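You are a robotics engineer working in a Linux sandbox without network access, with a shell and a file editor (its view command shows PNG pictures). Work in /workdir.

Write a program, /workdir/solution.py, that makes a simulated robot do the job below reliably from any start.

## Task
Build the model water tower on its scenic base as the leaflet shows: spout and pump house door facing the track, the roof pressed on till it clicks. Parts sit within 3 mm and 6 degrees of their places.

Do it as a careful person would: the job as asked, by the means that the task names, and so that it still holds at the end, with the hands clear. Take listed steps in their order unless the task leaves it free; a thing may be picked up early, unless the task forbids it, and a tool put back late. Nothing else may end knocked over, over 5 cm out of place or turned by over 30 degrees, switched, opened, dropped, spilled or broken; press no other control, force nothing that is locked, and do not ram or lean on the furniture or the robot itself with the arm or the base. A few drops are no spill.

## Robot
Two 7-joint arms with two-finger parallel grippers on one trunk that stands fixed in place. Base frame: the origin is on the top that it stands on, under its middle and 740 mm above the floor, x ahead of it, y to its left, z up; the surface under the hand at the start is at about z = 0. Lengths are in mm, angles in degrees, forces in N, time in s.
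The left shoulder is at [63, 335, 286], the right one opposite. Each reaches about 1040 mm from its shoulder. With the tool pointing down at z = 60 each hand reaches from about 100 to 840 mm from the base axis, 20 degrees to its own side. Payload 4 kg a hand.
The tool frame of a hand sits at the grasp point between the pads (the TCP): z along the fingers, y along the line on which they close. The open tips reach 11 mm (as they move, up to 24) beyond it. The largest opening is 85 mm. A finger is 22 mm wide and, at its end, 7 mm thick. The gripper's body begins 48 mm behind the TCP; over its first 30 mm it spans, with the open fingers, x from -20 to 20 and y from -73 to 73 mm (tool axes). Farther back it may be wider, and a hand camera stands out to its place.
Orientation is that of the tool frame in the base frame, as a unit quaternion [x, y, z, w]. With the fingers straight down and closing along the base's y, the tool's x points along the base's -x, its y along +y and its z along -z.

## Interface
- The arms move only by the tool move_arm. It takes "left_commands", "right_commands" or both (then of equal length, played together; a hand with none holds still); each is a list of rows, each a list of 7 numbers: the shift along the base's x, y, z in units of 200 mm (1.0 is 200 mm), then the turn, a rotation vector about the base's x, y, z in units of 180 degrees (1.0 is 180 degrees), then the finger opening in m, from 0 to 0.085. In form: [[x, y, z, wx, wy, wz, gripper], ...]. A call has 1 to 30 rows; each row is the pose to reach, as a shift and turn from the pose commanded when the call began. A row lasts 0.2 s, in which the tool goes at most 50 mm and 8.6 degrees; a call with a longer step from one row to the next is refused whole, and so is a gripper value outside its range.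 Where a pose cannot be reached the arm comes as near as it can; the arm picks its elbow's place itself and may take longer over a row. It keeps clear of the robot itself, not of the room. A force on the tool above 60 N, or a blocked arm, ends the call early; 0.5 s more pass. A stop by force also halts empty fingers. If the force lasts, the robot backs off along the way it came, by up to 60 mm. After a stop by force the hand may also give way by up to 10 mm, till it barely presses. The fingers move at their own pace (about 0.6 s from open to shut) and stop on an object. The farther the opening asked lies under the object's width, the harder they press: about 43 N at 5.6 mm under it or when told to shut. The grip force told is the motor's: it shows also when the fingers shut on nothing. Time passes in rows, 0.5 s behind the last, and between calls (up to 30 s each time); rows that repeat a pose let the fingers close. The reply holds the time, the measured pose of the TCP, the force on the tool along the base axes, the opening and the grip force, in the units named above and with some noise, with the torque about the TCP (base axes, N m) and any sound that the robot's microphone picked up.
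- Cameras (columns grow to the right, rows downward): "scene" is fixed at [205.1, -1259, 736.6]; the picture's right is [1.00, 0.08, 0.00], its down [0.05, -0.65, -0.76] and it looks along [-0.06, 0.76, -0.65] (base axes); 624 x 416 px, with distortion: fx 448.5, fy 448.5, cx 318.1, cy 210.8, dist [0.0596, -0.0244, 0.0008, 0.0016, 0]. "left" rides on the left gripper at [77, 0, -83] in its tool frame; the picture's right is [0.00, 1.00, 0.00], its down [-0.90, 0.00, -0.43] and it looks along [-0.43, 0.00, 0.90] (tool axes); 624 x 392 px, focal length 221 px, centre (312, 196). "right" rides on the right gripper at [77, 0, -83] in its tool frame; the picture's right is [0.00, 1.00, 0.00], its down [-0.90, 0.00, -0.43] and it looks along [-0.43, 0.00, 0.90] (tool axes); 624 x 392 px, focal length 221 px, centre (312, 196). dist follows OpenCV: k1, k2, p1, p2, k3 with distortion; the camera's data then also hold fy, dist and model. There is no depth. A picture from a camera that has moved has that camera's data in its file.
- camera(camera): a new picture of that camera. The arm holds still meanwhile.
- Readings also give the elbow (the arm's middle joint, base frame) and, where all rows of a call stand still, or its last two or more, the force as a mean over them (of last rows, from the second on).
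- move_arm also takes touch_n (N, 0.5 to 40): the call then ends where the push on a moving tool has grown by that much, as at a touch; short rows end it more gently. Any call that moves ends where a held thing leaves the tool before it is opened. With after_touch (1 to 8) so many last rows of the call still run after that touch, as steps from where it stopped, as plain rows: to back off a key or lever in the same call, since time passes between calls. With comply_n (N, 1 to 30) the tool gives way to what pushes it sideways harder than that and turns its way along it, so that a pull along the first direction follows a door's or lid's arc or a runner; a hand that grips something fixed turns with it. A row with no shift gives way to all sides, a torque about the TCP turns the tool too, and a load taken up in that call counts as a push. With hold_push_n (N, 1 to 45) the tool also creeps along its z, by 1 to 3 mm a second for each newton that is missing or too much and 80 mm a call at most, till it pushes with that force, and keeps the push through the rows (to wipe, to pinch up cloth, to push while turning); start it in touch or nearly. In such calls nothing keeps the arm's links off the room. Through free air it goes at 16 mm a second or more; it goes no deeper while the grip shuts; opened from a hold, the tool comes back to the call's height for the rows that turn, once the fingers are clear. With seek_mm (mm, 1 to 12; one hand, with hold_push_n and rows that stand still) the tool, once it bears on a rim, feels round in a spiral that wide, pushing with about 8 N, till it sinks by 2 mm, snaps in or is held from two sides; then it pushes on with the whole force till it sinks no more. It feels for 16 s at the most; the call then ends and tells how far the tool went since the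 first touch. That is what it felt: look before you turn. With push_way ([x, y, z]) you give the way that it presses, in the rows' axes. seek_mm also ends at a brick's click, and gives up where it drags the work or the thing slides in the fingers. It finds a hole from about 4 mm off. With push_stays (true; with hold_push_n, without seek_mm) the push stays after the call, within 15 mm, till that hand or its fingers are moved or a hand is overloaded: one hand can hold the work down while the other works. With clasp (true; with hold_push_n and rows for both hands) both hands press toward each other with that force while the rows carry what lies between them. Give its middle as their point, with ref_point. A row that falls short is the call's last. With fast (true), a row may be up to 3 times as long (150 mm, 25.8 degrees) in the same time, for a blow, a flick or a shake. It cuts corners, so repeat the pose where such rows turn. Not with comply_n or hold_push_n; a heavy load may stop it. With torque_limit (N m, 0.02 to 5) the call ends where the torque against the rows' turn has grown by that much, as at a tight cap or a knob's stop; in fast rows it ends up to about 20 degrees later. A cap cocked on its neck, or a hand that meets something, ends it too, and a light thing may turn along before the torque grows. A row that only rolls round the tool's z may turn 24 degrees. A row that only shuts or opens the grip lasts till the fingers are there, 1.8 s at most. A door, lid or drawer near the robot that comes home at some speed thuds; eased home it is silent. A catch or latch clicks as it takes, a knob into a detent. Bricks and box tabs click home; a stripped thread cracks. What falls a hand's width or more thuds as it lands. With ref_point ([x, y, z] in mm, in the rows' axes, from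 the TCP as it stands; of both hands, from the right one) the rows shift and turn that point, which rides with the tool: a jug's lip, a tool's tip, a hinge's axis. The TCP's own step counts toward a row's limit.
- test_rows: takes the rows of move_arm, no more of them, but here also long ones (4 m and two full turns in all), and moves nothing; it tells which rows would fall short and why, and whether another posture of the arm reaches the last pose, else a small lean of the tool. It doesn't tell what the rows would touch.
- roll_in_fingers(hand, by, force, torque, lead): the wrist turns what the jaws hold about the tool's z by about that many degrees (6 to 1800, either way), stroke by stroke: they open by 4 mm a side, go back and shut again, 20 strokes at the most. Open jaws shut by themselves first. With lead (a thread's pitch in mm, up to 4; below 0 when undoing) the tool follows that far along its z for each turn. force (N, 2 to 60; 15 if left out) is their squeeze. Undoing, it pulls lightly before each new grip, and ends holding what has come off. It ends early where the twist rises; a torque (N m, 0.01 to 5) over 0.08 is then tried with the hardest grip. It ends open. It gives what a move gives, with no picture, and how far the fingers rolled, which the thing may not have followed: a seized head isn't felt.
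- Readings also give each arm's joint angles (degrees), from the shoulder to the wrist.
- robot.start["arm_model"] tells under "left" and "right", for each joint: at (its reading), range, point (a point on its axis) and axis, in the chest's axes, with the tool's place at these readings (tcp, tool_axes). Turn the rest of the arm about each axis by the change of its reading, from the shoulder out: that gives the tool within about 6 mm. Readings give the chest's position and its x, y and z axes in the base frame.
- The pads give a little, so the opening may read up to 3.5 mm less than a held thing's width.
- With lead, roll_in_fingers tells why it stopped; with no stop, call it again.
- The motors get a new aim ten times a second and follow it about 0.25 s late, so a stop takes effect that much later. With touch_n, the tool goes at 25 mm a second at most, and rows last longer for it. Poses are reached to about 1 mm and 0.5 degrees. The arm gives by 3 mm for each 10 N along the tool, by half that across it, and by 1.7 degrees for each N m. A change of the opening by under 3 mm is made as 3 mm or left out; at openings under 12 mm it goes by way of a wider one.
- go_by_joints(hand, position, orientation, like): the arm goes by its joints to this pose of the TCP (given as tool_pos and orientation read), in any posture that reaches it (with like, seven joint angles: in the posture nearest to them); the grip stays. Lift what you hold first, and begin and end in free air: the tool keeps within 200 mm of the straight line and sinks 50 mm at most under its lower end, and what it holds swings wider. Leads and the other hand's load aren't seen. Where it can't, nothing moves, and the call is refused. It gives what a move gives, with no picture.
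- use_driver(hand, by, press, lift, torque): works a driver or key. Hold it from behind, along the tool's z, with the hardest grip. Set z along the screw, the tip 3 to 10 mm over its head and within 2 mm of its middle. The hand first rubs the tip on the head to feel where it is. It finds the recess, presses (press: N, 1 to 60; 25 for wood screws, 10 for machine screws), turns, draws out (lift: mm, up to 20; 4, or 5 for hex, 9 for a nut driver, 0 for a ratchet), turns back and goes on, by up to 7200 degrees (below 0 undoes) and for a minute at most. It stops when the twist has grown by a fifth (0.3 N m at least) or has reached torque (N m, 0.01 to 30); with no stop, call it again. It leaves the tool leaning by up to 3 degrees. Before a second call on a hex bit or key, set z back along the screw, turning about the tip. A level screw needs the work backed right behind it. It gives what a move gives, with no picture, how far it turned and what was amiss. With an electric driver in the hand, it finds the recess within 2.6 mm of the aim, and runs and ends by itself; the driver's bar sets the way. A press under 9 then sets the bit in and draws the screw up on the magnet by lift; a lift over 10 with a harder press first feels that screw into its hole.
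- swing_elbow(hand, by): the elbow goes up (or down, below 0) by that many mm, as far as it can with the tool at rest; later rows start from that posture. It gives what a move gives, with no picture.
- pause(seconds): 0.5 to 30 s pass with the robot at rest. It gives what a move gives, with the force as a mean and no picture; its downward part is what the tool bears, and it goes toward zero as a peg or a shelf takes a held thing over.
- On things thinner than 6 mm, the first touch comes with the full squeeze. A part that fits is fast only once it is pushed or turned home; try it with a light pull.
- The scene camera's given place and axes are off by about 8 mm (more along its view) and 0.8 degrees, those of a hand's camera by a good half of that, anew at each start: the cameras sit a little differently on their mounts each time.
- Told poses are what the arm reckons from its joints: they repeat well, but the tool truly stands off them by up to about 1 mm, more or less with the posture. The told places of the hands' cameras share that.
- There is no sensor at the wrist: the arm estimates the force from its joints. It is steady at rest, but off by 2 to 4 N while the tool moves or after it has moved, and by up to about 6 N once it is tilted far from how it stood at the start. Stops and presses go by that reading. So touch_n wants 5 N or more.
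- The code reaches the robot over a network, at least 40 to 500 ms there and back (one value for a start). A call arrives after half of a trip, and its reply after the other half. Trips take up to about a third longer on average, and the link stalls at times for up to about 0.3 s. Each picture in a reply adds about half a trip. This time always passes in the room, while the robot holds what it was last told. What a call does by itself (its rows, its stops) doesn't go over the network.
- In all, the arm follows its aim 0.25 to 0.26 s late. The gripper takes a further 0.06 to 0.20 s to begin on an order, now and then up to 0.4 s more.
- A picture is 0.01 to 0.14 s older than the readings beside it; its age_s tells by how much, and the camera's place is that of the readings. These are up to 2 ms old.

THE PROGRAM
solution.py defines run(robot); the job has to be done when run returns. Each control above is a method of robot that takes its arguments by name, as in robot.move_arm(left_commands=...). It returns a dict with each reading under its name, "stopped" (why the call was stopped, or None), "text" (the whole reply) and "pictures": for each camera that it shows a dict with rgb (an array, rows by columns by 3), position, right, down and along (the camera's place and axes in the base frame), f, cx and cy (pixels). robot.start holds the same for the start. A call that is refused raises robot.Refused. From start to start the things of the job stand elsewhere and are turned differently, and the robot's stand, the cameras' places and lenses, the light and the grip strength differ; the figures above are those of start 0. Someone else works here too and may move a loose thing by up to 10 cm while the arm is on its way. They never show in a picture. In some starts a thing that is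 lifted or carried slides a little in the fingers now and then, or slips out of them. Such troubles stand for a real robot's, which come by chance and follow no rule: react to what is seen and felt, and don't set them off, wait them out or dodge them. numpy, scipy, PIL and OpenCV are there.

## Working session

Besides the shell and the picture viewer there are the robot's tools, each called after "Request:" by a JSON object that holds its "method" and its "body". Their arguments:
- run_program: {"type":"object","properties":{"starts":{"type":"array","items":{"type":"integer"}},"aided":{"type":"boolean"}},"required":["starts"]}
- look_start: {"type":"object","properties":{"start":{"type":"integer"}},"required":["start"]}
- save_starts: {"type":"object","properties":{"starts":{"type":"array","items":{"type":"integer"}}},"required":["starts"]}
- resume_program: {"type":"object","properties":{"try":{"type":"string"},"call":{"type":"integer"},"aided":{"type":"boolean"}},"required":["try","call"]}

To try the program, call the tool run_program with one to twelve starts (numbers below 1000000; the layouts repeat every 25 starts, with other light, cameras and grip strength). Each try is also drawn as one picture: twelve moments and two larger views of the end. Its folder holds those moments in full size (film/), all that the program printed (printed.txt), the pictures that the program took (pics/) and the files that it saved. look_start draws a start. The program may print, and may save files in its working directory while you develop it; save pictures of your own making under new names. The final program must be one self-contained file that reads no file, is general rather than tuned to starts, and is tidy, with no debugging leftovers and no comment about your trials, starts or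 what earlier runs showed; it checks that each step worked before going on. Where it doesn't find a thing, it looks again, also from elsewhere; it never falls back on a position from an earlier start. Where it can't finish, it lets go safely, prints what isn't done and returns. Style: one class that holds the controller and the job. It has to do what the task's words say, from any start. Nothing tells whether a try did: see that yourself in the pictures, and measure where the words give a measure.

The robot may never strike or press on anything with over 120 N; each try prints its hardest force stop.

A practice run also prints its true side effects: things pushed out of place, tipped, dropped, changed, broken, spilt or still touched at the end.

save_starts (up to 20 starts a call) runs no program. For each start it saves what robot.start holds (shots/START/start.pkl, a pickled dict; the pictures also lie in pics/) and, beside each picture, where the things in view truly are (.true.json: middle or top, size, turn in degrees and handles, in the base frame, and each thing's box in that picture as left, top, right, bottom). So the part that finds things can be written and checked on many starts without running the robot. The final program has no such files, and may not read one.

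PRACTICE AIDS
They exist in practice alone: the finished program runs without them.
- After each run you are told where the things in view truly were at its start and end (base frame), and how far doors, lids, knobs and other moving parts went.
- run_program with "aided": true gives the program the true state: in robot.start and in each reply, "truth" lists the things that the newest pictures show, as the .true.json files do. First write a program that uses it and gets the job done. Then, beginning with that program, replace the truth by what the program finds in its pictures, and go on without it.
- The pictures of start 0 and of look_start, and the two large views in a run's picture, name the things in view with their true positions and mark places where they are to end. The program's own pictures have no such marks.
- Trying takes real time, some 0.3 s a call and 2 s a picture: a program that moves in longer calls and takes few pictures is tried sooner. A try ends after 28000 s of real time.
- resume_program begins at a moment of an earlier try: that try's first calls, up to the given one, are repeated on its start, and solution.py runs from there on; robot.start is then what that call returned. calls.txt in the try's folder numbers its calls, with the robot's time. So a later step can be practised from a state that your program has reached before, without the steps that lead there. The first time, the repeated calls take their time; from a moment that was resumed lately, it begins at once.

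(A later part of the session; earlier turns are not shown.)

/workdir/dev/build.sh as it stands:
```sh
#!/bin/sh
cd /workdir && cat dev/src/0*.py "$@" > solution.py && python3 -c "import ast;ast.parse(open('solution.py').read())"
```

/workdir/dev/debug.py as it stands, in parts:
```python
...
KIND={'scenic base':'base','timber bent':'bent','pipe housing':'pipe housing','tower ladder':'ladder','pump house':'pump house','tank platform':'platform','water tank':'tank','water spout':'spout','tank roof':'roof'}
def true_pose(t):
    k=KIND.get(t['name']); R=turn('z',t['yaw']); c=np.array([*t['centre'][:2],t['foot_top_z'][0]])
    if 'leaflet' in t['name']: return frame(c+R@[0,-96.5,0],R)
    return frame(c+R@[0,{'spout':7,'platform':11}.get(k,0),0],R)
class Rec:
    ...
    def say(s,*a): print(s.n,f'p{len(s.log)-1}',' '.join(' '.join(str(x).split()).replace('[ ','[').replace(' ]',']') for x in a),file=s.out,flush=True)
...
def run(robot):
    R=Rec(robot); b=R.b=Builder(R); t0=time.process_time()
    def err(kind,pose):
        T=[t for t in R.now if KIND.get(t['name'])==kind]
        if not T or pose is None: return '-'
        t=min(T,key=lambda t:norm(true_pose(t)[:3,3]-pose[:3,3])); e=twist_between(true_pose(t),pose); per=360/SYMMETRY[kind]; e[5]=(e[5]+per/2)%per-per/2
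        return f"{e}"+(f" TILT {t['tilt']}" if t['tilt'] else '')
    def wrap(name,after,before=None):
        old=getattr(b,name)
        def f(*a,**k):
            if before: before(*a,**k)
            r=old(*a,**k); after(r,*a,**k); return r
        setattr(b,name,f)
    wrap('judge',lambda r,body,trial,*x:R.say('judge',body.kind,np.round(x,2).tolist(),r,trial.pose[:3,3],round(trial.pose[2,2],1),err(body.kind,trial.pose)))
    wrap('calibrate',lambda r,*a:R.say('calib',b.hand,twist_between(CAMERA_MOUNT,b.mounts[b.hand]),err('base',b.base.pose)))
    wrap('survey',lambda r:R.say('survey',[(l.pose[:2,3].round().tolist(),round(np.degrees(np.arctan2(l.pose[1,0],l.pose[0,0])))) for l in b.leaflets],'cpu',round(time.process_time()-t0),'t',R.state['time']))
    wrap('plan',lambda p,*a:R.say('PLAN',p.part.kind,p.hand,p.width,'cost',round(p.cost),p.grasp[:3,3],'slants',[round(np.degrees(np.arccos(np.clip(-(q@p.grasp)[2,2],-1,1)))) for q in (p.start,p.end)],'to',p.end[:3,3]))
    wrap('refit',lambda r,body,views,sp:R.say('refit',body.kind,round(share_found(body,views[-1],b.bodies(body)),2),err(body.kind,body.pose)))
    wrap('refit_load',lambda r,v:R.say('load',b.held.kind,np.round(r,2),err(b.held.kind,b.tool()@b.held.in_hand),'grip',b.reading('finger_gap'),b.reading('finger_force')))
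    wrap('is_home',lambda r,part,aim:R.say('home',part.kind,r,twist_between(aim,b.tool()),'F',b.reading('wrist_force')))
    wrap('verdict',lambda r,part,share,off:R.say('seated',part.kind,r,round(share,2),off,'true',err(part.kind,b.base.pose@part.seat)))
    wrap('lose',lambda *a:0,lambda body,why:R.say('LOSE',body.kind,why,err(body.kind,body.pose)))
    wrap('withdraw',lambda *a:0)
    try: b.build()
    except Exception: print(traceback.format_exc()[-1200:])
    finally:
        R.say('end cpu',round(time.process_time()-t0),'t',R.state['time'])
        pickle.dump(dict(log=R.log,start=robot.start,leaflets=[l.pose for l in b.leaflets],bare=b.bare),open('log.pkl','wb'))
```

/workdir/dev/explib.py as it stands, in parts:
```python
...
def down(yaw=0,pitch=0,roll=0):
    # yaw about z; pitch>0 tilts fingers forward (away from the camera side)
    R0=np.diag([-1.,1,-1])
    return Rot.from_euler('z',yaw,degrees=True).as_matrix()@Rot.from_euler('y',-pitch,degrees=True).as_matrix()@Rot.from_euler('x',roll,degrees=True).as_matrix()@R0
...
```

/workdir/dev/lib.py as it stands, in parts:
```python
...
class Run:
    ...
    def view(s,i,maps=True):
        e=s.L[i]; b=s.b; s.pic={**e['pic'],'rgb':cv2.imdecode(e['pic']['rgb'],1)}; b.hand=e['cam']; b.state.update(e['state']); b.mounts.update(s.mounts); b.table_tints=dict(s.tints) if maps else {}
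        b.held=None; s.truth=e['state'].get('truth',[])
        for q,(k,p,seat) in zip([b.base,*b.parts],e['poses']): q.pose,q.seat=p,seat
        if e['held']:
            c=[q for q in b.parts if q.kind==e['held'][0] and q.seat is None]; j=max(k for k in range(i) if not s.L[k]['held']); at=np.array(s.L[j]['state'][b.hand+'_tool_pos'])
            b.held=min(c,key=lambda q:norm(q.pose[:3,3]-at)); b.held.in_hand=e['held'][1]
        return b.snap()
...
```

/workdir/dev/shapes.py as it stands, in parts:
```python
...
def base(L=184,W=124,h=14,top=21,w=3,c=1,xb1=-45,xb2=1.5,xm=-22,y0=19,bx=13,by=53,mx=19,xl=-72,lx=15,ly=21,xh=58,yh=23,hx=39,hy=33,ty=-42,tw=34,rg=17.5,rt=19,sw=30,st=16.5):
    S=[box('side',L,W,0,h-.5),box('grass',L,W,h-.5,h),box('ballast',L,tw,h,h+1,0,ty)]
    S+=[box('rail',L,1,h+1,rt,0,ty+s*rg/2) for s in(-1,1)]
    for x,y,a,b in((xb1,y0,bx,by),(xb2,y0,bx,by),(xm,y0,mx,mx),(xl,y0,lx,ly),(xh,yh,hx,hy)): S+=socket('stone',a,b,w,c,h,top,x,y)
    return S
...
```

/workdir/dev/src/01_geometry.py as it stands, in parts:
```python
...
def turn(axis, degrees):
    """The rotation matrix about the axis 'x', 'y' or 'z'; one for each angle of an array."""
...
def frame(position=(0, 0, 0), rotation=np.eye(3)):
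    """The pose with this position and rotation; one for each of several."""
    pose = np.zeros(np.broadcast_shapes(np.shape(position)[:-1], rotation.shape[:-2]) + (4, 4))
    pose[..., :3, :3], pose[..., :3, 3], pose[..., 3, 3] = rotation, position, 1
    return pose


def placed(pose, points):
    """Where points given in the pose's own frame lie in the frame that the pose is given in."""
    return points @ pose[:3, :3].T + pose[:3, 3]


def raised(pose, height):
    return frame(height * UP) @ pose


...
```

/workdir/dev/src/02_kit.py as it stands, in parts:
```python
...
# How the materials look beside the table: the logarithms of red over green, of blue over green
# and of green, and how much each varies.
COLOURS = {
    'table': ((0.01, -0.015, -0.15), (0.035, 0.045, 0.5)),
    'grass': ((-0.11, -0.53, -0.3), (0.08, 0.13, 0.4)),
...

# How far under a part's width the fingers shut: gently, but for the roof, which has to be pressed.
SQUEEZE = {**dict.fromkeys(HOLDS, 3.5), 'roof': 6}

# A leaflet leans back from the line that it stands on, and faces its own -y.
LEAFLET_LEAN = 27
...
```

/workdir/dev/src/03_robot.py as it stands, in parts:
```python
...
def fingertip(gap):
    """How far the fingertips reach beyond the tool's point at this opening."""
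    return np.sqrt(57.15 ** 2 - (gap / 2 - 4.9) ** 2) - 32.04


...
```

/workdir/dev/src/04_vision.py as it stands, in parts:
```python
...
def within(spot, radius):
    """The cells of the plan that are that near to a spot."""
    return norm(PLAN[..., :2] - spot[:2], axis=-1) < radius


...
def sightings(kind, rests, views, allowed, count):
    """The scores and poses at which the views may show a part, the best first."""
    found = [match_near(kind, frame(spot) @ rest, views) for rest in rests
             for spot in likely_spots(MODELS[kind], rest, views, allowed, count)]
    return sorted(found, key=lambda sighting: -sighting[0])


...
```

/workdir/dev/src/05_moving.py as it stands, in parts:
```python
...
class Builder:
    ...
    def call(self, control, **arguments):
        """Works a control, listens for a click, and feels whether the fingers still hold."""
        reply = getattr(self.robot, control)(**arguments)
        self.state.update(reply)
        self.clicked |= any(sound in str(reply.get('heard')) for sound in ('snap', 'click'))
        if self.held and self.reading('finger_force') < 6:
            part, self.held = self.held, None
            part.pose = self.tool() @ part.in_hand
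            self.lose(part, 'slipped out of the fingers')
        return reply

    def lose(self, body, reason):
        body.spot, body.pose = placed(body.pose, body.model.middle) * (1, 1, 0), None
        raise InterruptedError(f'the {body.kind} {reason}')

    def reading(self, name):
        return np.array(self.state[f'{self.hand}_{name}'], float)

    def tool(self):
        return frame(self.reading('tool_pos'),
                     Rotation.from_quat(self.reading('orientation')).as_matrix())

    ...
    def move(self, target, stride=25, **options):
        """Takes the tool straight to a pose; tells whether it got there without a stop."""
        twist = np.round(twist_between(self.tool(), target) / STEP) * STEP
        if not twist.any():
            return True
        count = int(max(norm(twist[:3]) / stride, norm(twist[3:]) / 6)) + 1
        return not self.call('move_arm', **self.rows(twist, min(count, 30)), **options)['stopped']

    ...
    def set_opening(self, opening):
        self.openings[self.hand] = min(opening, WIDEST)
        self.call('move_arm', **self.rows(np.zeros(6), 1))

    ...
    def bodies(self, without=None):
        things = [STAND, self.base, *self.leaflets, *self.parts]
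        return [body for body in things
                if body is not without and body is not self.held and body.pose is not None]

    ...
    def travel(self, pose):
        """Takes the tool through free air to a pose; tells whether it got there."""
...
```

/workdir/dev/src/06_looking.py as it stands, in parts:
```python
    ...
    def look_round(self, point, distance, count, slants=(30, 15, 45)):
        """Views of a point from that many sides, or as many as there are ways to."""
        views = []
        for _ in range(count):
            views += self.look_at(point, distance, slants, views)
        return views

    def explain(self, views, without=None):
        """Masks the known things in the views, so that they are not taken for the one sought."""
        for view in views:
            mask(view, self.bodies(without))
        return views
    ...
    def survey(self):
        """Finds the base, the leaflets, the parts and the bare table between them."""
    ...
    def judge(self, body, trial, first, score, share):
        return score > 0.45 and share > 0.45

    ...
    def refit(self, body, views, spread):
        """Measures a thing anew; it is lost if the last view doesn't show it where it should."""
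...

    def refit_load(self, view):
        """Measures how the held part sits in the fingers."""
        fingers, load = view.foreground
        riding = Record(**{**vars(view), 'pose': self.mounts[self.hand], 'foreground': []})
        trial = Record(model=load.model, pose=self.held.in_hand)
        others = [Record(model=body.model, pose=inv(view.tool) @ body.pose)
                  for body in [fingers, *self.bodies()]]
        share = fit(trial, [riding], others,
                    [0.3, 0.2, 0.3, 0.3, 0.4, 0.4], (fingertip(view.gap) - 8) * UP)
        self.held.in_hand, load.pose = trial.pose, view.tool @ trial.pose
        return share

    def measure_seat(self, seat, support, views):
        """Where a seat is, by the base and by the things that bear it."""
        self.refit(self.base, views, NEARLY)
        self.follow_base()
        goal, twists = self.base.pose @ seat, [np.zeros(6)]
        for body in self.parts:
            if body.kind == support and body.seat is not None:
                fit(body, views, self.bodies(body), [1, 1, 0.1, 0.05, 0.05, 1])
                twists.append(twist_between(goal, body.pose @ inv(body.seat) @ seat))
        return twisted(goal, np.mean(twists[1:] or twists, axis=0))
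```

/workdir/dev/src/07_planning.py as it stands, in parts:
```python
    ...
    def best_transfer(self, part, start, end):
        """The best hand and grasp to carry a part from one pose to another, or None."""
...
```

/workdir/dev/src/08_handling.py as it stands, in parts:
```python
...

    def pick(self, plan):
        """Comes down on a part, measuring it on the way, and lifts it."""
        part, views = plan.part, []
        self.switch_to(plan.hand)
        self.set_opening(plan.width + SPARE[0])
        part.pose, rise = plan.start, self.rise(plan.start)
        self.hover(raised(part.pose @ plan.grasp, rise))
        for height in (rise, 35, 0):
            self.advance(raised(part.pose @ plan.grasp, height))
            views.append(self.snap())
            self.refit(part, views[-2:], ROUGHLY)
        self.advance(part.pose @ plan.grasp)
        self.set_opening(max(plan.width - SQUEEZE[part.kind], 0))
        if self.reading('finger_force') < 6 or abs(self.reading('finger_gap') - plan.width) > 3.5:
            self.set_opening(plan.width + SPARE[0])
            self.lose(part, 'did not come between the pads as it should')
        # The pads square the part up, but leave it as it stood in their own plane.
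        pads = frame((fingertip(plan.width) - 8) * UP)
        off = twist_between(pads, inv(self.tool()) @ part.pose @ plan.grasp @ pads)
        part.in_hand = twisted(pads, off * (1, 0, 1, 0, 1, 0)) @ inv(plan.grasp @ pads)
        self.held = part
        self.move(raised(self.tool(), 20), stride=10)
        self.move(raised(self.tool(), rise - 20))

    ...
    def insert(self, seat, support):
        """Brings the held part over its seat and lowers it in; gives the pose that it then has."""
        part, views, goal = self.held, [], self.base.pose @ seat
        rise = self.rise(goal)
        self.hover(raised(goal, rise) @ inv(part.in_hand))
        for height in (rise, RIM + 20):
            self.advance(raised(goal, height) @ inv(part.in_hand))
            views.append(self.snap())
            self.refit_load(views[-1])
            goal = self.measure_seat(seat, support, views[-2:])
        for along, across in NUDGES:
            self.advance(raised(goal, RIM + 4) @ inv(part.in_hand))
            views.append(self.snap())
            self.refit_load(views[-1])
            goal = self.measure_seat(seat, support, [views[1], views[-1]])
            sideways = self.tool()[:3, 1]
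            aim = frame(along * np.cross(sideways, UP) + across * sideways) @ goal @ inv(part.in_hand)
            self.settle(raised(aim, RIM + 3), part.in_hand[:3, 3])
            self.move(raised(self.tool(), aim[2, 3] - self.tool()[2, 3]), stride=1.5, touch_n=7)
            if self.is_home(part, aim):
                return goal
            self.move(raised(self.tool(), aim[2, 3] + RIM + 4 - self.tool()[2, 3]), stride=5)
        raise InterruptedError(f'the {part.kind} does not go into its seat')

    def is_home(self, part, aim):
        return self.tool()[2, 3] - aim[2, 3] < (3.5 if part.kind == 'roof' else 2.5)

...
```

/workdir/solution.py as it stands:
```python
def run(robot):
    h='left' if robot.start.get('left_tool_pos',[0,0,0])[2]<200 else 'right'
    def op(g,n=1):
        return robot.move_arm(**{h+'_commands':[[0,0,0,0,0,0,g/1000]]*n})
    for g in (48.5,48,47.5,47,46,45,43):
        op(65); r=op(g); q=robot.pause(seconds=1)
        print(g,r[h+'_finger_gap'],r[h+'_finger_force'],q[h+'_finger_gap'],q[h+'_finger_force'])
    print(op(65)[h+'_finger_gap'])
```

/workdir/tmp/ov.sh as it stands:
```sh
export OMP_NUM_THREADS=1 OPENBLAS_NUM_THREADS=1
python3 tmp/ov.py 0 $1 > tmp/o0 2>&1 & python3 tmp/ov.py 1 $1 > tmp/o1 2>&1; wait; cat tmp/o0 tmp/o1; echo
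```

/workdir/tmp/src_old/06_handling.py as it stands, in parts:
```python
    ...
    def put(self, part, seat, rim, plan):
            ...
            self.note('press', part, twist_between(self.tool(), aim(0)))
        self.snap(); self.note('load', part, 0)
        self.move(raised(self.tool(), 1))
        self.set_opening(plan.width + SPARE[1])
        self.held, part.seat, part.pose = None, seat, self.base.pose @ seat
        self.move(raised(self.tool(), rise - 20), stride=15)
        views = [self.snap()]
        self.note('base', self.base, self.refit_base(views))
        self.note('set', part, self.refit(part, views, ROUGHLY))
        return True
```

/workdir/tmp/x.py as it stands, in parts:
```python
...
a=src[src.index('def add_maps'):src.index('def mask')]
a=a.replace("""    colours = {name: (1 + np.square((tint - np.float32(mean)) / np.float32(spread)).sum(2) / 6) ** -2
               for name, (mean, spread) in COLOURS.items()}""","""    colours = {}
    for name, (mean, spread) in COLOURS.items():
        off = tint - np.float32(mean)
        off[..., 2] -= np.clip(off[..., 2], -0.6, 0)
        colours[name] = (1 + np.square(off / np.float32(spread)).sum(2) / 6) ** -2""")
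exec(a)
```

View /workdir/tmp/a.png

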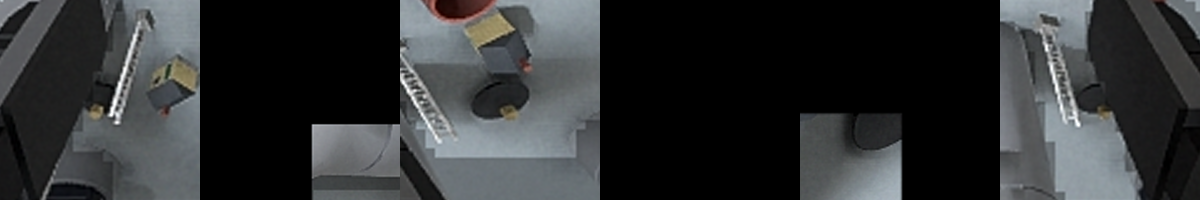

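```bash
cd /workdir; cat > tmp/ed.py <<'E'
def rep(f,a,b):
    import glob
    f=glob.glob(f'/workdir/dev/src/{f}*')[0]
    s=open(f).read(); assert s.count(a)==1,(f,a,s.count(a)); open(f,'w').write(s.replace(a,b))
def between(f,a,z,b):
    import glob
    f=glob.glob(f'/workdir/dev/src/{f}*')[0]
    s=open(f).read(); assert s.count(a)==1,(f,a,s.count(a)); i=s.index(a); j=s.index(z,i+1) if z else len(s); open(f,'w').write(s[:i]+b+s[j:])
E
python3 - <<'E'
exec(open('tmp/ed.py').read())
rep('04',"""    colours = {name: (1 + np.square((tint - np.float32(mean)) / np.float32(spread)).sum(2) / 6) ** -2
               for name, (mean, spread) in COLOURS.items()}""","""    colours = {}
    for name, (mean, spread) in COLOURS.items():
        off = tint - np.float32(mean)
        off[..., 2] -= np.clip(off[..., 2], -SHADOW, 0)
        colours[name] = (1 + np.square(off / np.float32(spread)).sum(2) / 6) ** -2""")
rep('02',"""# and of green, and how much each varies.
""","""# and of green, and how much each varies. A shadow takes up to so much off the last.
SHADOW = 0.6
""")
rep('02',"'table': ((0.01, -0.015, -0.15), (0.035, 0.045, 0.5))","'table': ((0.01, -0.015, 0.1), (0.035, 0.045, 0.35))")
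between('02',"# How far under a part's width","# A leaflet leans","")
between('08',"        self.set_opening(max(plan.width - SQUEEZE","        # The pads square","""        if not self.grip(plan.width, 22 if part.kind == 'roof' else 10):
            self.set_opening(plan.width + SPARE[0])
            self.lose(part, 'did not come between the pads as it should')
""")
rep('08',"""    def pick(self, plan):""",'''    def grip(self, width, force):
        """Shuts the fingers step by step, as the pump house breaks in a firm grip, till they press
        with that force; tells whether they hold something of that width."""
        for squeeze in (4, 7, 10):
            self.set_opening(max(width - squeeze, 0))
            if self.reading('finger_force') > force:
                break
        return self.is_gripping() and abs(self.reading('finger_gap') - width) < 3.5

    def pick(self, plan):''')
rep('08',"self.refit(part, views[-2:], ROUGHLY)","self.refit(part, views, ROUGHLY)")
rep('05',"if self.held and self.reading('finger_force') < 6:","if self.held and not self.is_gripping():")
rep('05',"""    def tool(self):""","""    def is_gripping(self):
        return self.reading('finger_force') > 6 and self.reading('finger_gap') > 1.5

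    def tool(self):""")
between('06',"    def refit_load","    def measure_seat",'''    def refit_load(self, view):
        """Measures how the held part sits in the fingers, in which it may have slid down."""
        fingers, load = view.foreground
        riding = Record(**{**vars(view), 'pose': self.mounts[self.hand], 'foreground': []})
        others = [Record(model=body.model, pose=inv(view.tool) @ body.pose)
                  for body in [fingers, *self.bodies()]]
        pads, trials = (fingertip(view.gap) - 8) * UP, []
        for slide in (0, -2, 2, 4, 6, 8):
            trial = Record(model=load.model, pose=frame(-slide * view.tool[2, :3]) @ self.held.in_hand)
            share = fit(trial, [riding], others, [0.3, 0.2, 0.3, 0.3, 0.7, 0.4], pads)
            trials.append((share - 0.007 * abs(slide), trial.pose))
        share, self.held.in_hand = max(trials, key=lambda trial: trial[0])
        load.pose = view.tool @ self.held.in_hand
        return share

''')
rep('08',"""            self.move(raised(self.tool(), aim[2, 3] - self.tool()[2, 3]), stride=1.5, touch_n=7)""",
"""            self.move(raised(self.tool(), aim[2, 3] - self.tool()[2, 3]), stride=1.5,
                      touch_n=8 if part.kind == 'spout' else 14)""")
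rep('08',"< (3.5 if part.kind == 'roof' else 2.5)","< 3.5")
rep('06',"return score > 0.45 and share > 0.45","return score * share > 0.16")
E
cat > tmp/y.py <<'E'
def ranks(f):
    b,V,T=load(f); out=[]
    for part in sorted(b.parts,key=lambda p:SEARCH_ORDER.index(p.kind)):
        tp=[true_pose(t) for t in T if KIND.get(t['name'])==part.kind and not any(q.pose is not None and norm(q.pose[:3,3]-true_pose(t)[:3,3])<1 for q in b.parts)]
        if not tp: continue
        S=sightings(part.kind,[np.eye(4)],b.explain(V),within(b.base.pose[:3,3],600),4)
        d=np.array([[norm(placed(p,part.model.middle)-placed(s,part.model.middle)) for p in tp] for _,s in S]); k=np.flatnonzero(d.min(1)<15)
        part.pose=tp[d[k[0]].argmin()] if len(k) else tp[0]
        if not len(k) or k[0]>0 or S[0][0]<.36: out.append(f"{part.kind.split()[-1]}:{k[0] if len(k) else 'X'} {S[k[0] if len(k) else 0][0]:.2f}")
    return out
E
sh tmp/ov.sh tmp/y.py
cat > dev/x2.py <<'E'


def job(b,R,seed):
    rng=np.random.default_rng(seed); b.survey(); B=b.base.pose
    kinds=['bent','spout','pipe housing','ladder','bent','pump house','platform','roof','tank']; done=[]
    for n,kind in enumerate(kinds):
        p=[q for q in b.parts if q.kind==kind and not any(q is d for d in done)][0]; done.append(p)
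        try:
            plan=b.best_transfer(p,p.pose,p.pose)
            if plan is None: continue
            b.pick(plan)
            for _ in range(30):
                xy=placed(B,np.array([rng.uniform(-110,110),rng.uniform(-80,80),135.])) if n%2==0 else p.pose[:3,3]+135*UP
                pose=frame(xy,turn('z',rng.uniform(0,360))@turn('xy'[rng.integers(2)],rng.uniform(0,12 if n%2==0 else 40)))
                if b.travel(pose@inv(p.in_hand)): break
            b.held=None; b.set_opening(85)
        except InterruptedError as e: R.say(kind,e); b.held=None; b.set_opening(85); xy=b.tool()[:3,3]
        p.pose=None; spot=xy*(1,1,0); V=b.look_round(spot,330,3)
        T=[t for t in R.now if KIND.get(t['name'])==kind]
        if not T: continue
        t=min(T,key=lambda t:norm(t['centre']-spot)); W=b.look_round(np.array(t['centre']),240,3)
        R.say('SAMPLE',kind,len(V),len(W),t['centre'],t['yaw'],t['tilt'],spot.round().tolist())
E
sed -i 's/    try: b.build()/    try: job(b,R,int(abs(robot.start["left_tool_pos"][0]*10))) if "job" in globals() else b.build()/' dev/debug.py
sh dev/build.sh dev/debug.py dev/x2.py
```

```text
011/10 roof:1 0.43; 
```

Request:
{"method": "run_program", "body": {"starts": [8,13,22], "aided": true}}

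```text
start 8: the program ran to its end; ended at 665 s after 341 calls; force stops 0; side effects: wt house broken; picture: runs/019_start8/film.png
truly, at the start (base frame, mm): scenic base middle [222.0, -407.0, 11.0], turned -83.0 degrees; timber bent middle [356.0, -356.0, 34.0], turned -70.0 degrees; timber bent middle [264.0, -176.0, 34.0], turned -72.0 degrees; pipe housing middle [363.0, -252.0, 31.0], turned -86.0 degrees; tower ladder middle [275.0, -580.0, 59.0], turned -89.0 degrees; pump house middle [84.0, -605.0, 26.0], turned -23.0 degrees; tank platform middle [204.0, -254.0, 8.0], turned -81.0 degrees; water tank middle [84.0, -489.0, 25.0], turned -61.0 degrees; water spout middle [377.0, -410.0, 25.0], turned 165.0 degrees; tank roof middle [279.0, -641.0, 16.0], turned -19.0 degrees; track curve middle [352.0, -25.0, 20.0], turned -90.0 degrees; track curve middle [352.0, 39.0, 20.0], turned -90.0 degrees; track curve middle [352.0, -89.0, 20.0], turned -90.0 degrees; white spacer middle [187.0, -31.0, 19.0], turned -90.0 degrees; white spacer middle [187.0, 17.0, 19.0], turned -90.0 degrees; white spacer middle [187.0, -79.0, 19.0], turned -90.0 degrees
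truly, at the end (base frame, mm): scenic base middle [222.0, -407.0, 11.0], turned -83.0 degrees; timber bent middle [129.0, -532.0, 5.0], turned 132.0 degrees; timber bent middle [86.0, -436.0, 5.0], turned 175.0 degrees; pipe housing middle [125.0, -364.0, 17.0], turned -63.0 degrees; tower ladder middle [316.0, -501.0, 5.0], turned -138.0 degrees; tank platform middle [202.0, -474.0, 26.0], turned 14.0 degrees; water tank middle [339.0, -562.0, 28.0], turned 48.0 degrees; water spout middle [338.0, -417.0, 12.0], turned 154.0 degrees; tank roof middle [304.0, -631.0, 16.0], turned 102.0 degrees; water tower leaflet middle [531.0, -405.0, 133.0], turned -83.0 degrees

start 13: the program ran to its end; ended at 720 s after 329 calls; force stops 0; side effects: none; picture: runs/019_start13/film.png
truly, at the start (base frame, mm): scenic base middle [215.0, 404.0, 11.0], turned -41.0 degrees; timber bent middle [340.0, 460.0, 34.0], turned -127.0 degrees; timber bent middle [427.0, 411.0, 34.0], turned -145.0 degrees; pipe housing middle [464.0, 480.0, 31.0], turned 33.0 degrees; tower ladder middle [220.0, 243.0, 59.0], turned -134.0 degrees; pump house middle [95.0, 504.0, 26.0], turned 168.0 degrees; tank platform middle [308.0, 628.0, 8.0], turned -180.0 degrees; water tank middle [306.0, 232.0, 25.0], turned -16.0 degrees; water spout middle [457.0, 332.0, 25.0], turned -35.0 degrees; tank roof middle [214.0, 162.0, 16.0], turned 20.0 degrees; water tower leaflet middle [508.0, 135.0, 133.0], turned -130.0 degrees; track curve middle [611.0, 537.0, 20.0], turned -135.0 degrees; thumb nut middle [468.0, 624.0, 7.0], turned 45.0 degrees; white spacer middle [501.0, 660.0, 19.0], turned -135.0 degrees; track curve middle [656.0, 582.0, 20.0], turned -135.0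 degrees; white spacer middle [535.0, 694.0, 19.0], turned -135.0 degrees
truly, at the end (base frame, mm): scenic base middle [215.0, 404.0, 11.0], turned -41.0 degrees; timber bent middle [331.0, 563.0, 26.0], turned 147.0 degrees; timber bent middle [197.0, 279.0, 5.0], turned -93.0 degrees; pipe housing middle [240.0, 392.0, 26.0], turned -29.0 degrees; tower ladder middle [302.0, 193.0, 5.0], turned -174.0 degrees; pump house middle [225.0, 518.0, 21.0], turned -89.0 degrees; tank platform middle [302.0, 453.0, 16.0], turned 6.0 degrees; water tank middle [282.0, 525.0, 27.0], turned -35.0 degrees; water spout middle [496.0, 315.0, 12.0], turned -122.0 degrees; tank roof middle [216.0, 161.0, 16.0], turned 54.0 degrees; thumb nut middle [468.0, 624.0, 7.0], turned 45.0 degrees; white spacer middle [501.0, 660.0, 19.0], turned -135.0 degrees; white spacer middle [535.0, 694.0, 19.0], turned -135.0 degrees; track curve middle [611.0, 537.0, 20.0], turned -135.0 degrees; white spacer middle [569.0, 728.0, 19.0], turned -135.0 degrees; track curve middle [656.0, 582.0, 20.0], turned -135.0 degrees

start 22: the program ran to its end; ended at 752 s after 331 calls; force stops 0; side effects: none; picture: runs/019_start22/film.png
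truly, at the start (base frame, mm): scenic base middle [243.0, 9.0, 11.0], turned -93.0 degrees; timber bent middle [367.0, 99.0, 34.0], turned -85.0 degrees; timber bent middle [185.0, 143.0, 34.0], turned -102.0 degrees; pipe housing middle [240.0, 243.0, 31.0], turned 85.0 degrees; tower ladder middle [81.0, -103.0, 59.0], turned -115.0 degrees; pump house middle [377.0, -99.0, 26.0], turned -62.0 degrees; tank platform middle [280.0, -141.0, 8.0], turned -79.0 degrees; water tank middle [100.0, 103.0, 25.0], turned -157.0 degrees; water spout middle [233.0, -291.0, 25.0], turned 67.0 degrees; tank roof middle [329.0, -264.0, 16.0], turned 80.0 degrees; water tower leaflet middle [547.0, -107.0, 133.0], turned -81.0 degrees; track curve middle [352.0, 311.0, 20.0], turned -90.0 degrees
truly, at the end (base frame, mm): scenic base middle [243.0, 9.0, 11.0], turned -93.0 degrees; timber bent middle [271.0, -125.0, 19.0], turned 83.0 degrees; timber bent middle [266.0, 15.0, 26.0], turned 87.0 degrees; pipe housing middle [380.0, 10.0, 9.0], turned -139.0 degrees; tower ladder middle [93.0, -179.0, 5.0], turned 102.0 degrees; pump house middle [405.0, -19.0, 18.0], turned 68.0 degrees; tank platform middle [281.0, -141.0, 8.0], turned -79.0 degrees; water tank middle [92.0, 236.0, 28.0], turned 94.0 degrees; water spout middle [128.0, -305.0, 10.0], turned 104.0 degrees; tank roof middle [343.0, -235.0, 16.0], turned 34.0 degrees; white spacer middle [187.0, 321.0, 19.0], turned -90.0 degrees; thumb nut middle [189.0, 272.0, 7.0], turned 90.0 degrees; white spacer middle [187.0, 369.0, 19.0], turned -90.0 degrees; track curve middle [352.0, 311.0, 20.0], turned -90.0 degrees; track curve middle [352.0, 375.0, 20.0], turned -90.0 degrees; track curve middle [352.0, 439.0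, 20.0], turned -90.0 degrees
```

```bash
cd /workdir && ls dev dev/src runs && wc -l dev/src/*.py && cat dev/build.sh && cat dev/src/01_geometry.py dev/src/02_kit.py
```

```text
dev:
aided.py
ba.py
build.sh
collect.py
debug.py
e1.py
e2.py
e3.py
e4.py
e5.py
e6.py
explib.py
kin0.py
lib.py
shapes.py
src
v0.py
x1.py
x2.py

dev/src:
01_geometry.py
02_kit.py
03_robot.py
04_vision.py
05_moving.py
06_looking.py
07_planning.py
08_handling.py

runs:
002_start1
004_start9
005_start0
006_start0
007_start12
007_start13
008_start0
009_start0
010_start1
010_start9
011_start0
011_start10
011_start11
011_start12
011_start13
011_start14
011_start2
011_start3
011_start4
011_start6
011_start7
011_start8
012_start1
013_start1
013_start18
013_start20
013_start3
014_start1
015_start1
016_start0
016_start18
016_start3
017_start0
017_start18
017_start2
017_start20
017_start3
017_start4
017_start6
017_start7
018_start6
019_start13
019_start22
019_start8
  165 dev/src/01_geometry.py
  118 dev/src/02_kit.py
  148 dev/src/03_robot.py
  367 dev/src/04_vision.py
  237 dev/src/05_moving.py
  207 dev/src/06_looking.py
   77 dev/src/07_planning.py
  162 dev/src/08_handling.py
 1481 total
#!/bin/sh
cd /workdir && cat dev/src/0*.py "$@" > solution.py && python3 -c "import ast;ast.parse(open('solution.py').read())"
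"""Builds the model water tower on its scenic base, in the order of the leaflet.

Lengths are in mm, angles in degrees, forces in N. A pose is a 4 x 4 matrix. A part's own frame
has its origin under the middle of its foot, z up, and -y toward the track once it is in place.
A twist is a shift and a rotation vector, six numbers.
"""
from functools import lru_cache
from itertools import combinations, islice, product
from types import SimpleNamespace as Record

import cv2
import numpy as np
from numpy.linalg import inv, norm
from scipy.spatial import ConvexHull
from scipy.spatial.transform import Rotation

UP = np.array([0.0, 0.0, 1.0])


# ---------------------------------------------------------------------------------- geometry

def turn(axis, degrees):
    """The rotation matrix about the axis 'x', 'y' or 'z'; one for each angle of an array."""
    angle = np.radians(degrees)
    i, j = {'x': (1, 2), 'y': (2, 0), 'z': (0, 1)}[axis]
    matrix = np.zeros(np.shape(angle) + (3, 3)) + np.eye(3)
    matrix[..., i, i] = matrix[..., j, j] = np.cos(angle)
    matrix[..., j, i] = np.sin(angle)
    matrix[..., i, j] = -np.sin(angle)
    return matrix


def frame(position=(0, 0, 0), rotation=np.eye(3)):
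    """The pose with this position and rotation; one for each of several."""
    pose = np.zeros(np.broadcast_shapes(np.shape(position)[:-1], rotation.shape[:-2]) + (4, 4))
    pose[..., :3, :3], pose[..., :3, 3], pose[..., 3, 3] = rotation, position, 1
    return pose


def placed(pose, points):
    """Where points given in the pose's own frame lie in the frame that the pose is given in."""
    return points @ pose[:3, :3].T + pose[:3, 3]


def raised(pose, height):
    return frame(height * UP) @ pose


def twisted(pose, twist):
    """The pose shifted, and turned about its own origin, along the outer frame's axes."""
    rotation = Rotation.from_rotvec(twist[3:], degrees=True).as_matrix()
    return frame(pose[:3, 3] + twist[:3], rotation @ pose[:3, :3])


def twist_between(start, end):
    rotation = Rotation.from_matrix(end[:3, :3] @ start[:3, :3].T)
    return np.r_[end[:3, 3] - start[:3, 3], rotation.as_rotvec(degrees=True)]


def unit(vectors):
    return vectors / np.maximum(norm(vectors, axis=-1, keepdims=True), 1e-9)


def grid(*ranges):
    """All combinations of the ranges' values, one in each row."""
    return np.stack(np.meshgrid(*ranges, indexing='ij'), -1).reshape(-1, len(ranges)).astype(float)


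# ------------------------------------------------------------------------------------ shapes
# A solid is a material and the corners of a convex body. A model is made of several solids.

def box(material, width, depth, bottom, top, x=0, y=0):
    return material, grid((x - width / 2, x + width / 2), (y - depth / 2, y + depth / 2),
                          (bottom, top))


def foot(material, width, depth, top):
    """A box whose lower edges are chamfered."""
    corners = [box(material, width, depth, 1.1, top), box(material, width - 2.2, depth - 2.2, 0, 0)]
    return material, np.vstack([points for _, points in corners])


def lathe(material, profile, x=0, y=0, sides=24):
    """A round solid, from the radii and heights of its outline."""
    spokes = turn('z', np.arange(sides) * 360 / sides)[:, :, 0] * (1 + (np.pi / sides) ** 2 / 3)
    return material, np.vstack([radius * spokes + (x, y, z) for radius, z in profile])


def rod(material, start, end, width, thickness, sides=4):
    """A bar between two points with the same x; its thickness lies along x."""
    across = np.cross(unit(np.subtract(end, start)), (1, 0, 0))
    ring = turn('z', (np.arange(sides) + 0.5) * 360 / sides)[:, :2, 0] / np.cos(np.pi / sides)
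    ring = ring @ [(thickness / 2, 0, 0), across * width / 2]
    return material, np.vstack([ring + start, ring + end])


def socket(material, width, depth, bottom, top, x, y):
    """The four chamfered walls round a place of this width and depth."""
    outline = (0, bottom), (0, top - 0.9), (0.9, top), (3.2, top), (3.2, bottom)
    return [(material, np.array([(x + (i or end) * (width / 2 + out),
                                  y + (j or end) * (depth / 2 + out), z)
                                 for end in (-1, 1) for out, z in outline]))
            for i, j in ((1, 0), (-1, 0), (0, 1), (0, -1))]


def make_model(solids, step=2.0):
    """Works out the solids' faces, and points that far apart on their edges and their skin."""
    model = Record(faces=[], materials=np.array([material for material, _ in solids] + ['']),
                   corners=np.vstack([points for _, points in solids]), balls=[])
    edges, skin = [], []
    for index, (_, points) in enumerate(solids):
        hull = ConvexHull(points)
        faces = hull.equations
        model.faces.append(faces[np.unique(faces.round(4), axis=0, return_index=True)[1]])
        model.balls.append((*points.mean(0), norm(points - points.mean(0), axis=1).max()))
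        for (face, corner), other in np.ndenumerate(hull.neighbors):
            if other > face and faces[face, :3] @ faces[other, :3] < 0.9995:
                a, b = points[np.delete(hull.simplices[face], corner)]
                count = max(1, round(norm(b - a) / step))
                edges += [(a + (b - a) * (k + 0.5) / count, unit(b - a), faces[face, :3],
                           faces[other, :3]) for k in range(count)]
        triangles = points[hull.simplices]
        areas = norm(np.cross(*(triangles[:, 1:] - triangles[:, :1]).swapaxes(0, 1)), axis=1) / 2
        count = int(areas.sum() / (1.5 * step) ** 2) + 1
        which = np.searchsorted(np.cumsum(areas), (np.arange(count) + 0.5) * areas.sum() / count)
        share = np.arange(count)[:, None] * (0.7548777, 0.5698403) % 1
        share[share.sum(1) > 1] = 1 - share[share.sum(1) > 1]
        spots = np.einsum('nk,nkj->nj', np.c_[share, 1 - share.sum(1)], triangles[which])
        skin.append(np.c_[spots, faces[which, :3], np.full(count, index)])
    model.balls = np.array(model.balls)

    def outside(points):
        return np.all([(points @ f[:, :3].T + f[:, 3]).max(1) > 0 for f in model.faces], axis=0)

    edges, skin = np.array(edges), np.vstack(skin)
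    edges = edges[outside(edges[:, 0] + 0.2 * (edges[:, 2] + edges[:, 3]))]
    skin = skin[outside(skin[:, :3] + 0.2 * skin[:, 3:6])]
    model.edges, model.tangents, model.flanks = edges[:, 0], edges[:, 1], edges[:, 2:]
    model.sharp = (edges[:, 2] * edges[:, 3]).sum(1) < 0.8
    model.skin, model.normals = skin[:, :3], skin[:, 3:6]
    model.paint = model.materials[skin[:, 6].astype(int)]
    model.cloud = np.vstack([model.corners, model.edges[model.sharp], model.skin])
    model.middle = (model.corners.min(0) + model.corners.max(0)) / 2
    model.radius = norm(model.corners - model.middle, axis=1).max()
    return model


def cast(model, eye, rays):
    """For each ray: at which multiple of its length it meets the model, which solid, what normal."""
    first, solid, normal = np.full(len(rays), np.inf), np.full(len(rays), -1), np.zeros_like(rays)
    towards = model.balls[:, :3] - eye
    misses = (towards ** 2).sum(1)[:, None] - (towards @ unit(rays).T) ** 2
    close = misses < model.balls[:, 3:] ** 2
    for index in np.flatnonzero(close.any(1)):
        faces, some = model.faces[index], np.flatnonzero(close[index])
        slope = rays[some] @ faces[:, :3].T + 1e-12
        crossing = -(faces[:, :3] @ eye + faces[:, 3]) / slope
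        entering = np.where(slope < 0, crossing, -np.inf)
        entry, leave = entering.max(1), np.where(slope > 0, crossing, np.inf).min(1)
        hit = (0 < entry) & (entry < np.minimum(leave, first[some]))
        first[some[hit]], solid[some[hit]] = entry[hit], index
        normal[some[hit]] = faces[entering[hit].argmax(1), :3]
    return first, solid, normal


# ----------------------------------------------------------------------------------- the kit

SIDES = (-1, 1)

SOLIDS = {
    'base': [box('moss', 184, 124, 0, 13.5), box('grass', 184, 124, 13.5, 14),
             box('track', 184, 36, 14, 15, 0, -43.3),
             *(box('track', 184, 1.2, 15, 19, 0, -43.3 + 8.8 * side) for side in SIDES),
             *socket('stone', 12.5, 52.5, 14, 21, -45, 18),
             *socket('stone', 12.5, 52.5, 14, 21, 1, 18),
             *socket('stone', 18.5, 18.5, 14, 21, -22, 18),
             *socket('stone', 14.5, 20.5, 14, 21, -72, 18),
             *socket('stone', 38.5, 32.5, 14, 21, 58, 22)],
    'bent': [foot('timber', 12, 52, 9), box('timber', 8, 52, 56, 62),
             *(box('timber', 7, 7, 9, 56, 0, y) for y in (-21, 0, 21)),
             *(lathe('timber', [(2.4, 62), (2.4, 66.5), (1.2, 68)], 0, 19 * side, 12)
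               for side in SIDES),
             *(rod('timber', (4 * side, -22 * side, 12), (4 * side, 22 * side, 53), 3, 1)
               for side in SIDES)],
    'pipe housing': [foot('stone', 18, 18, 8), box('yellow', 18, 18, 8, 62)],
    'platform': [box('plank', 58, 58, 0, 8), box('plank', 32, 22, 0, 8, 0, -40),
                 lathe('plank', [(10, 8), (10, 13.5), (8.5, 15)]),
                 *socket('plank', 20.5, 14.5, 8, 15, 0, -40),
                 *(lathe('hole', [(2.9, -0.03), (2.9, 8.03)], 23 * i, 19 * j, 12)
                   for i, j in product(SIDES, SIDES))],
    'tank': [lathe('red', [(27.3, 0), (27.3, 50)], sides=36),
             lathe('inside', [(24, 49), (24, 50.03)], sides=36),
             lathe('hole', [(10.4, -0.03), (10.4, 1)])],
    'roof': [lathe('slate', [(23.5, 0), (23.5, 6)], sides=36),
             lathe('slate', [(28.6, 6), (28.6, 7.5), (0, 20)], sides=36),
             lathe('yellow', [(6.6, 12), (6.6, 27.5), (0, 32)], sides=18)],
    'spout': [foot('timber', 20, 14, 10), box('timber', 20, 4, 46, 50),
              *(box('timber', 4, 4, 10, 46, 8 * side) for side in SIDES),
              rod('steel', (0, -1, 9.7), (0, -18.5, 48.6), 5.8, 5.8, 12)],
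    'ladder': [foot('ivory', 14, 20, 13),
               *(box('ivory', 3.6, 2.4, 13, 118, 0, 6.35 * side) for side in SIDES),
               *(box('ivory', 0.8, 10.3, z, z + 0.8) for z in np.arange(112.1, 55, -7.04))],
    'pump house': [foot('stone', 38, 32, 8), box('yellow', 38, 32, 8, 34),
                   ('slate', np.vstack([grid((-21, 21), (-18, 18), [34]), grid((-21, 21), [0], [46])])),
                   box('red', 6, 6, 35, 52, 12, 7), box('door', 9.6, 0.6, 9, 31, -9, -16),
                   box('glass', 9, 0.6, 19, 28, 8, -16)],
}
MODELS = {kind: make_model(solids) for kind, solids in SOLIDS.items()}

# How the materials look beside the table: the logarithms of red over green, of blue over green
# and of green, and how much each varies. A shadow takes up to so much off the last.
SHADOW = 0.6
COLOURS = {
    'table': ((0.01, -0.015, 0.1), (0.035, 0.045, 0.35)),
    'grass': ((-0.11, -0.53, -0.3), (0.08, 0.13, 0.4)),
    'track': ((0.1, -0.1, -0.65), (0.05, 0.05, 0.5)),
    'timber': ((0.22, -0.17, -1.25), (0.07, 0.07, 0.45)),
    'plank': ((0.19, -0.25, -0.55), (0.045, 0.07, 0.45)),
    'yellow': ((0.125, -0.34, -0.2), (0.04, 0.07, 0.4)),
    'red': ((0.62, -0.13, -1.4), (0.16, 0.1, 0.7)),
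    'slate': ((0, 0.02, -0.85), (0.03, 0.03, 0.27)),
    'ivory': ((0.04, -0.03, 0), (0.025, 0.03, 0.35)),
}

# The leaflet's steps: the part, its place on the base, and what bears it there.
STEPS = [('bent', (-45, 18, 14), 'base'), ('bent', (1, 18, 14), 'base'),
         ('pipe housing', (-22, 18, 14), 'base'), ('platform', (-22, 18, 76), 'bent'),
         ('tank', (-22, 18, 84), 'platform'), ('roof', (-22, 18, 128), 'tank'),
         ('spout', (-22, -22, 84), 'platform'), ('ladder', (-72, 18, 14), 'base'),
         ('pump house', (58, 22, 14), 'base')]

# The height of the rims and pegs that a part has to pass on the last of its way.
RIM = 7

# The parts that are easiest to tell come first, so that they are not taken for others.
SEARCH_ORDER = ['tank', 'pipe housing', 'pump house', 'platform', 'roof', 'bent', 'spout', 'ladder']

# In how many turns about its upright a part looks and fits the same.
SYMMETRY = {'base': 1, 'bent': 2, 'pipe housing': 4, 'platform': 1, 'tank': 24, 'roof': 24,
            'spout': 1, 'ladder': 2, 'pump house': 1}

# Where the pads may bear: the headings of the hand, the part's width between the pads, the height
# of the spot, how far the fingertips may reach past it (best first), how far the pads may lie
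# aside of it, and a handicap.
HOLDS = {
    'bent': [([0], 52, 59, (12, 6), 6, 0), ([90], 8, 59, (12, 8), 12, 4)],
    'pipe housing': [([0], 18, 52, (10,), 6, 0), ([0], 18, 57, (8, 5), 6, 1)],
    'platform': [([90, 270], 58, 5, (3.5, 1.5, -0.3, -2), 0, 0)],
    'tank': [([0], 54.6, 36, (14, 7), 0, 0)],
    'roof': [([0], 13.2, 23, (5, 3, 1.5), 6, 0)],
    'spout': [([90, 270], 20, 42, (12, 7), 6, 0)],
    'ladder': [([0], 15.1, 106, (14, 7), 6, 0), ([90], 3.6, 106, (14, 7), 0, 3)],
    'pump house': [([0, 180], 36, 34, (10, 6), 12, 0), ([90, 270], 42, 37, (10, 6), 6, 0)],
}

# A leaflet leans back from the line that it stands on, and faces its own -y.
LEAFLET_LEAN = 27
LEAFLET = make_model([('paper', grid((-210, 210), (0, 3), (0, 297)) @ turn('x', -LEAFLET_LEAN).T),
                      box('paper', 420, 193, 0, 3, 0, 96.5)], step=8)


@lru_cache(maxsize=None)
def rests_of(kind):
    """The poses in which a part can rest on the table, the most upright first."""
    model, rests = MODELS[kind], {}
    corners = model.corners - model.skin.mean(0)
    rocking = turn('z', np.arange(0, 360, 30)) @ turn('x', 3) @ -UP
    for normal in ConvexHull(corners).equations[:, :3]:
        rotation = Rotation.align_vectors([-UP], [normal])[0].as_matrix()
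        turned = corners @ rotation.T
        if (turned @ rocking.T).max(0).min() > -turned[:, 2].min():
            heading = (np.degrees(np.arctan2(normal[1], normal[0])) + 10) % (360 / SYMMETRY[kind])
            name = round(normal[2], 1), heading // 20 * (abs(normal[2]) < 0.99)
            spot = rotation @ (0, 0, model.middle[2])
            rests[name] = frame((*-spot[:2], -(model.corners @ rotation[2]).min()), rotation)
    return [rests[name] for name in sorted(rests)]


def spins_of(kind):
    """The turns about its upright that leave a part as it was."""
    return frame(rotation=turn('z', np.arange(0, 360, 360 / SYMMETRY[kind])))
```

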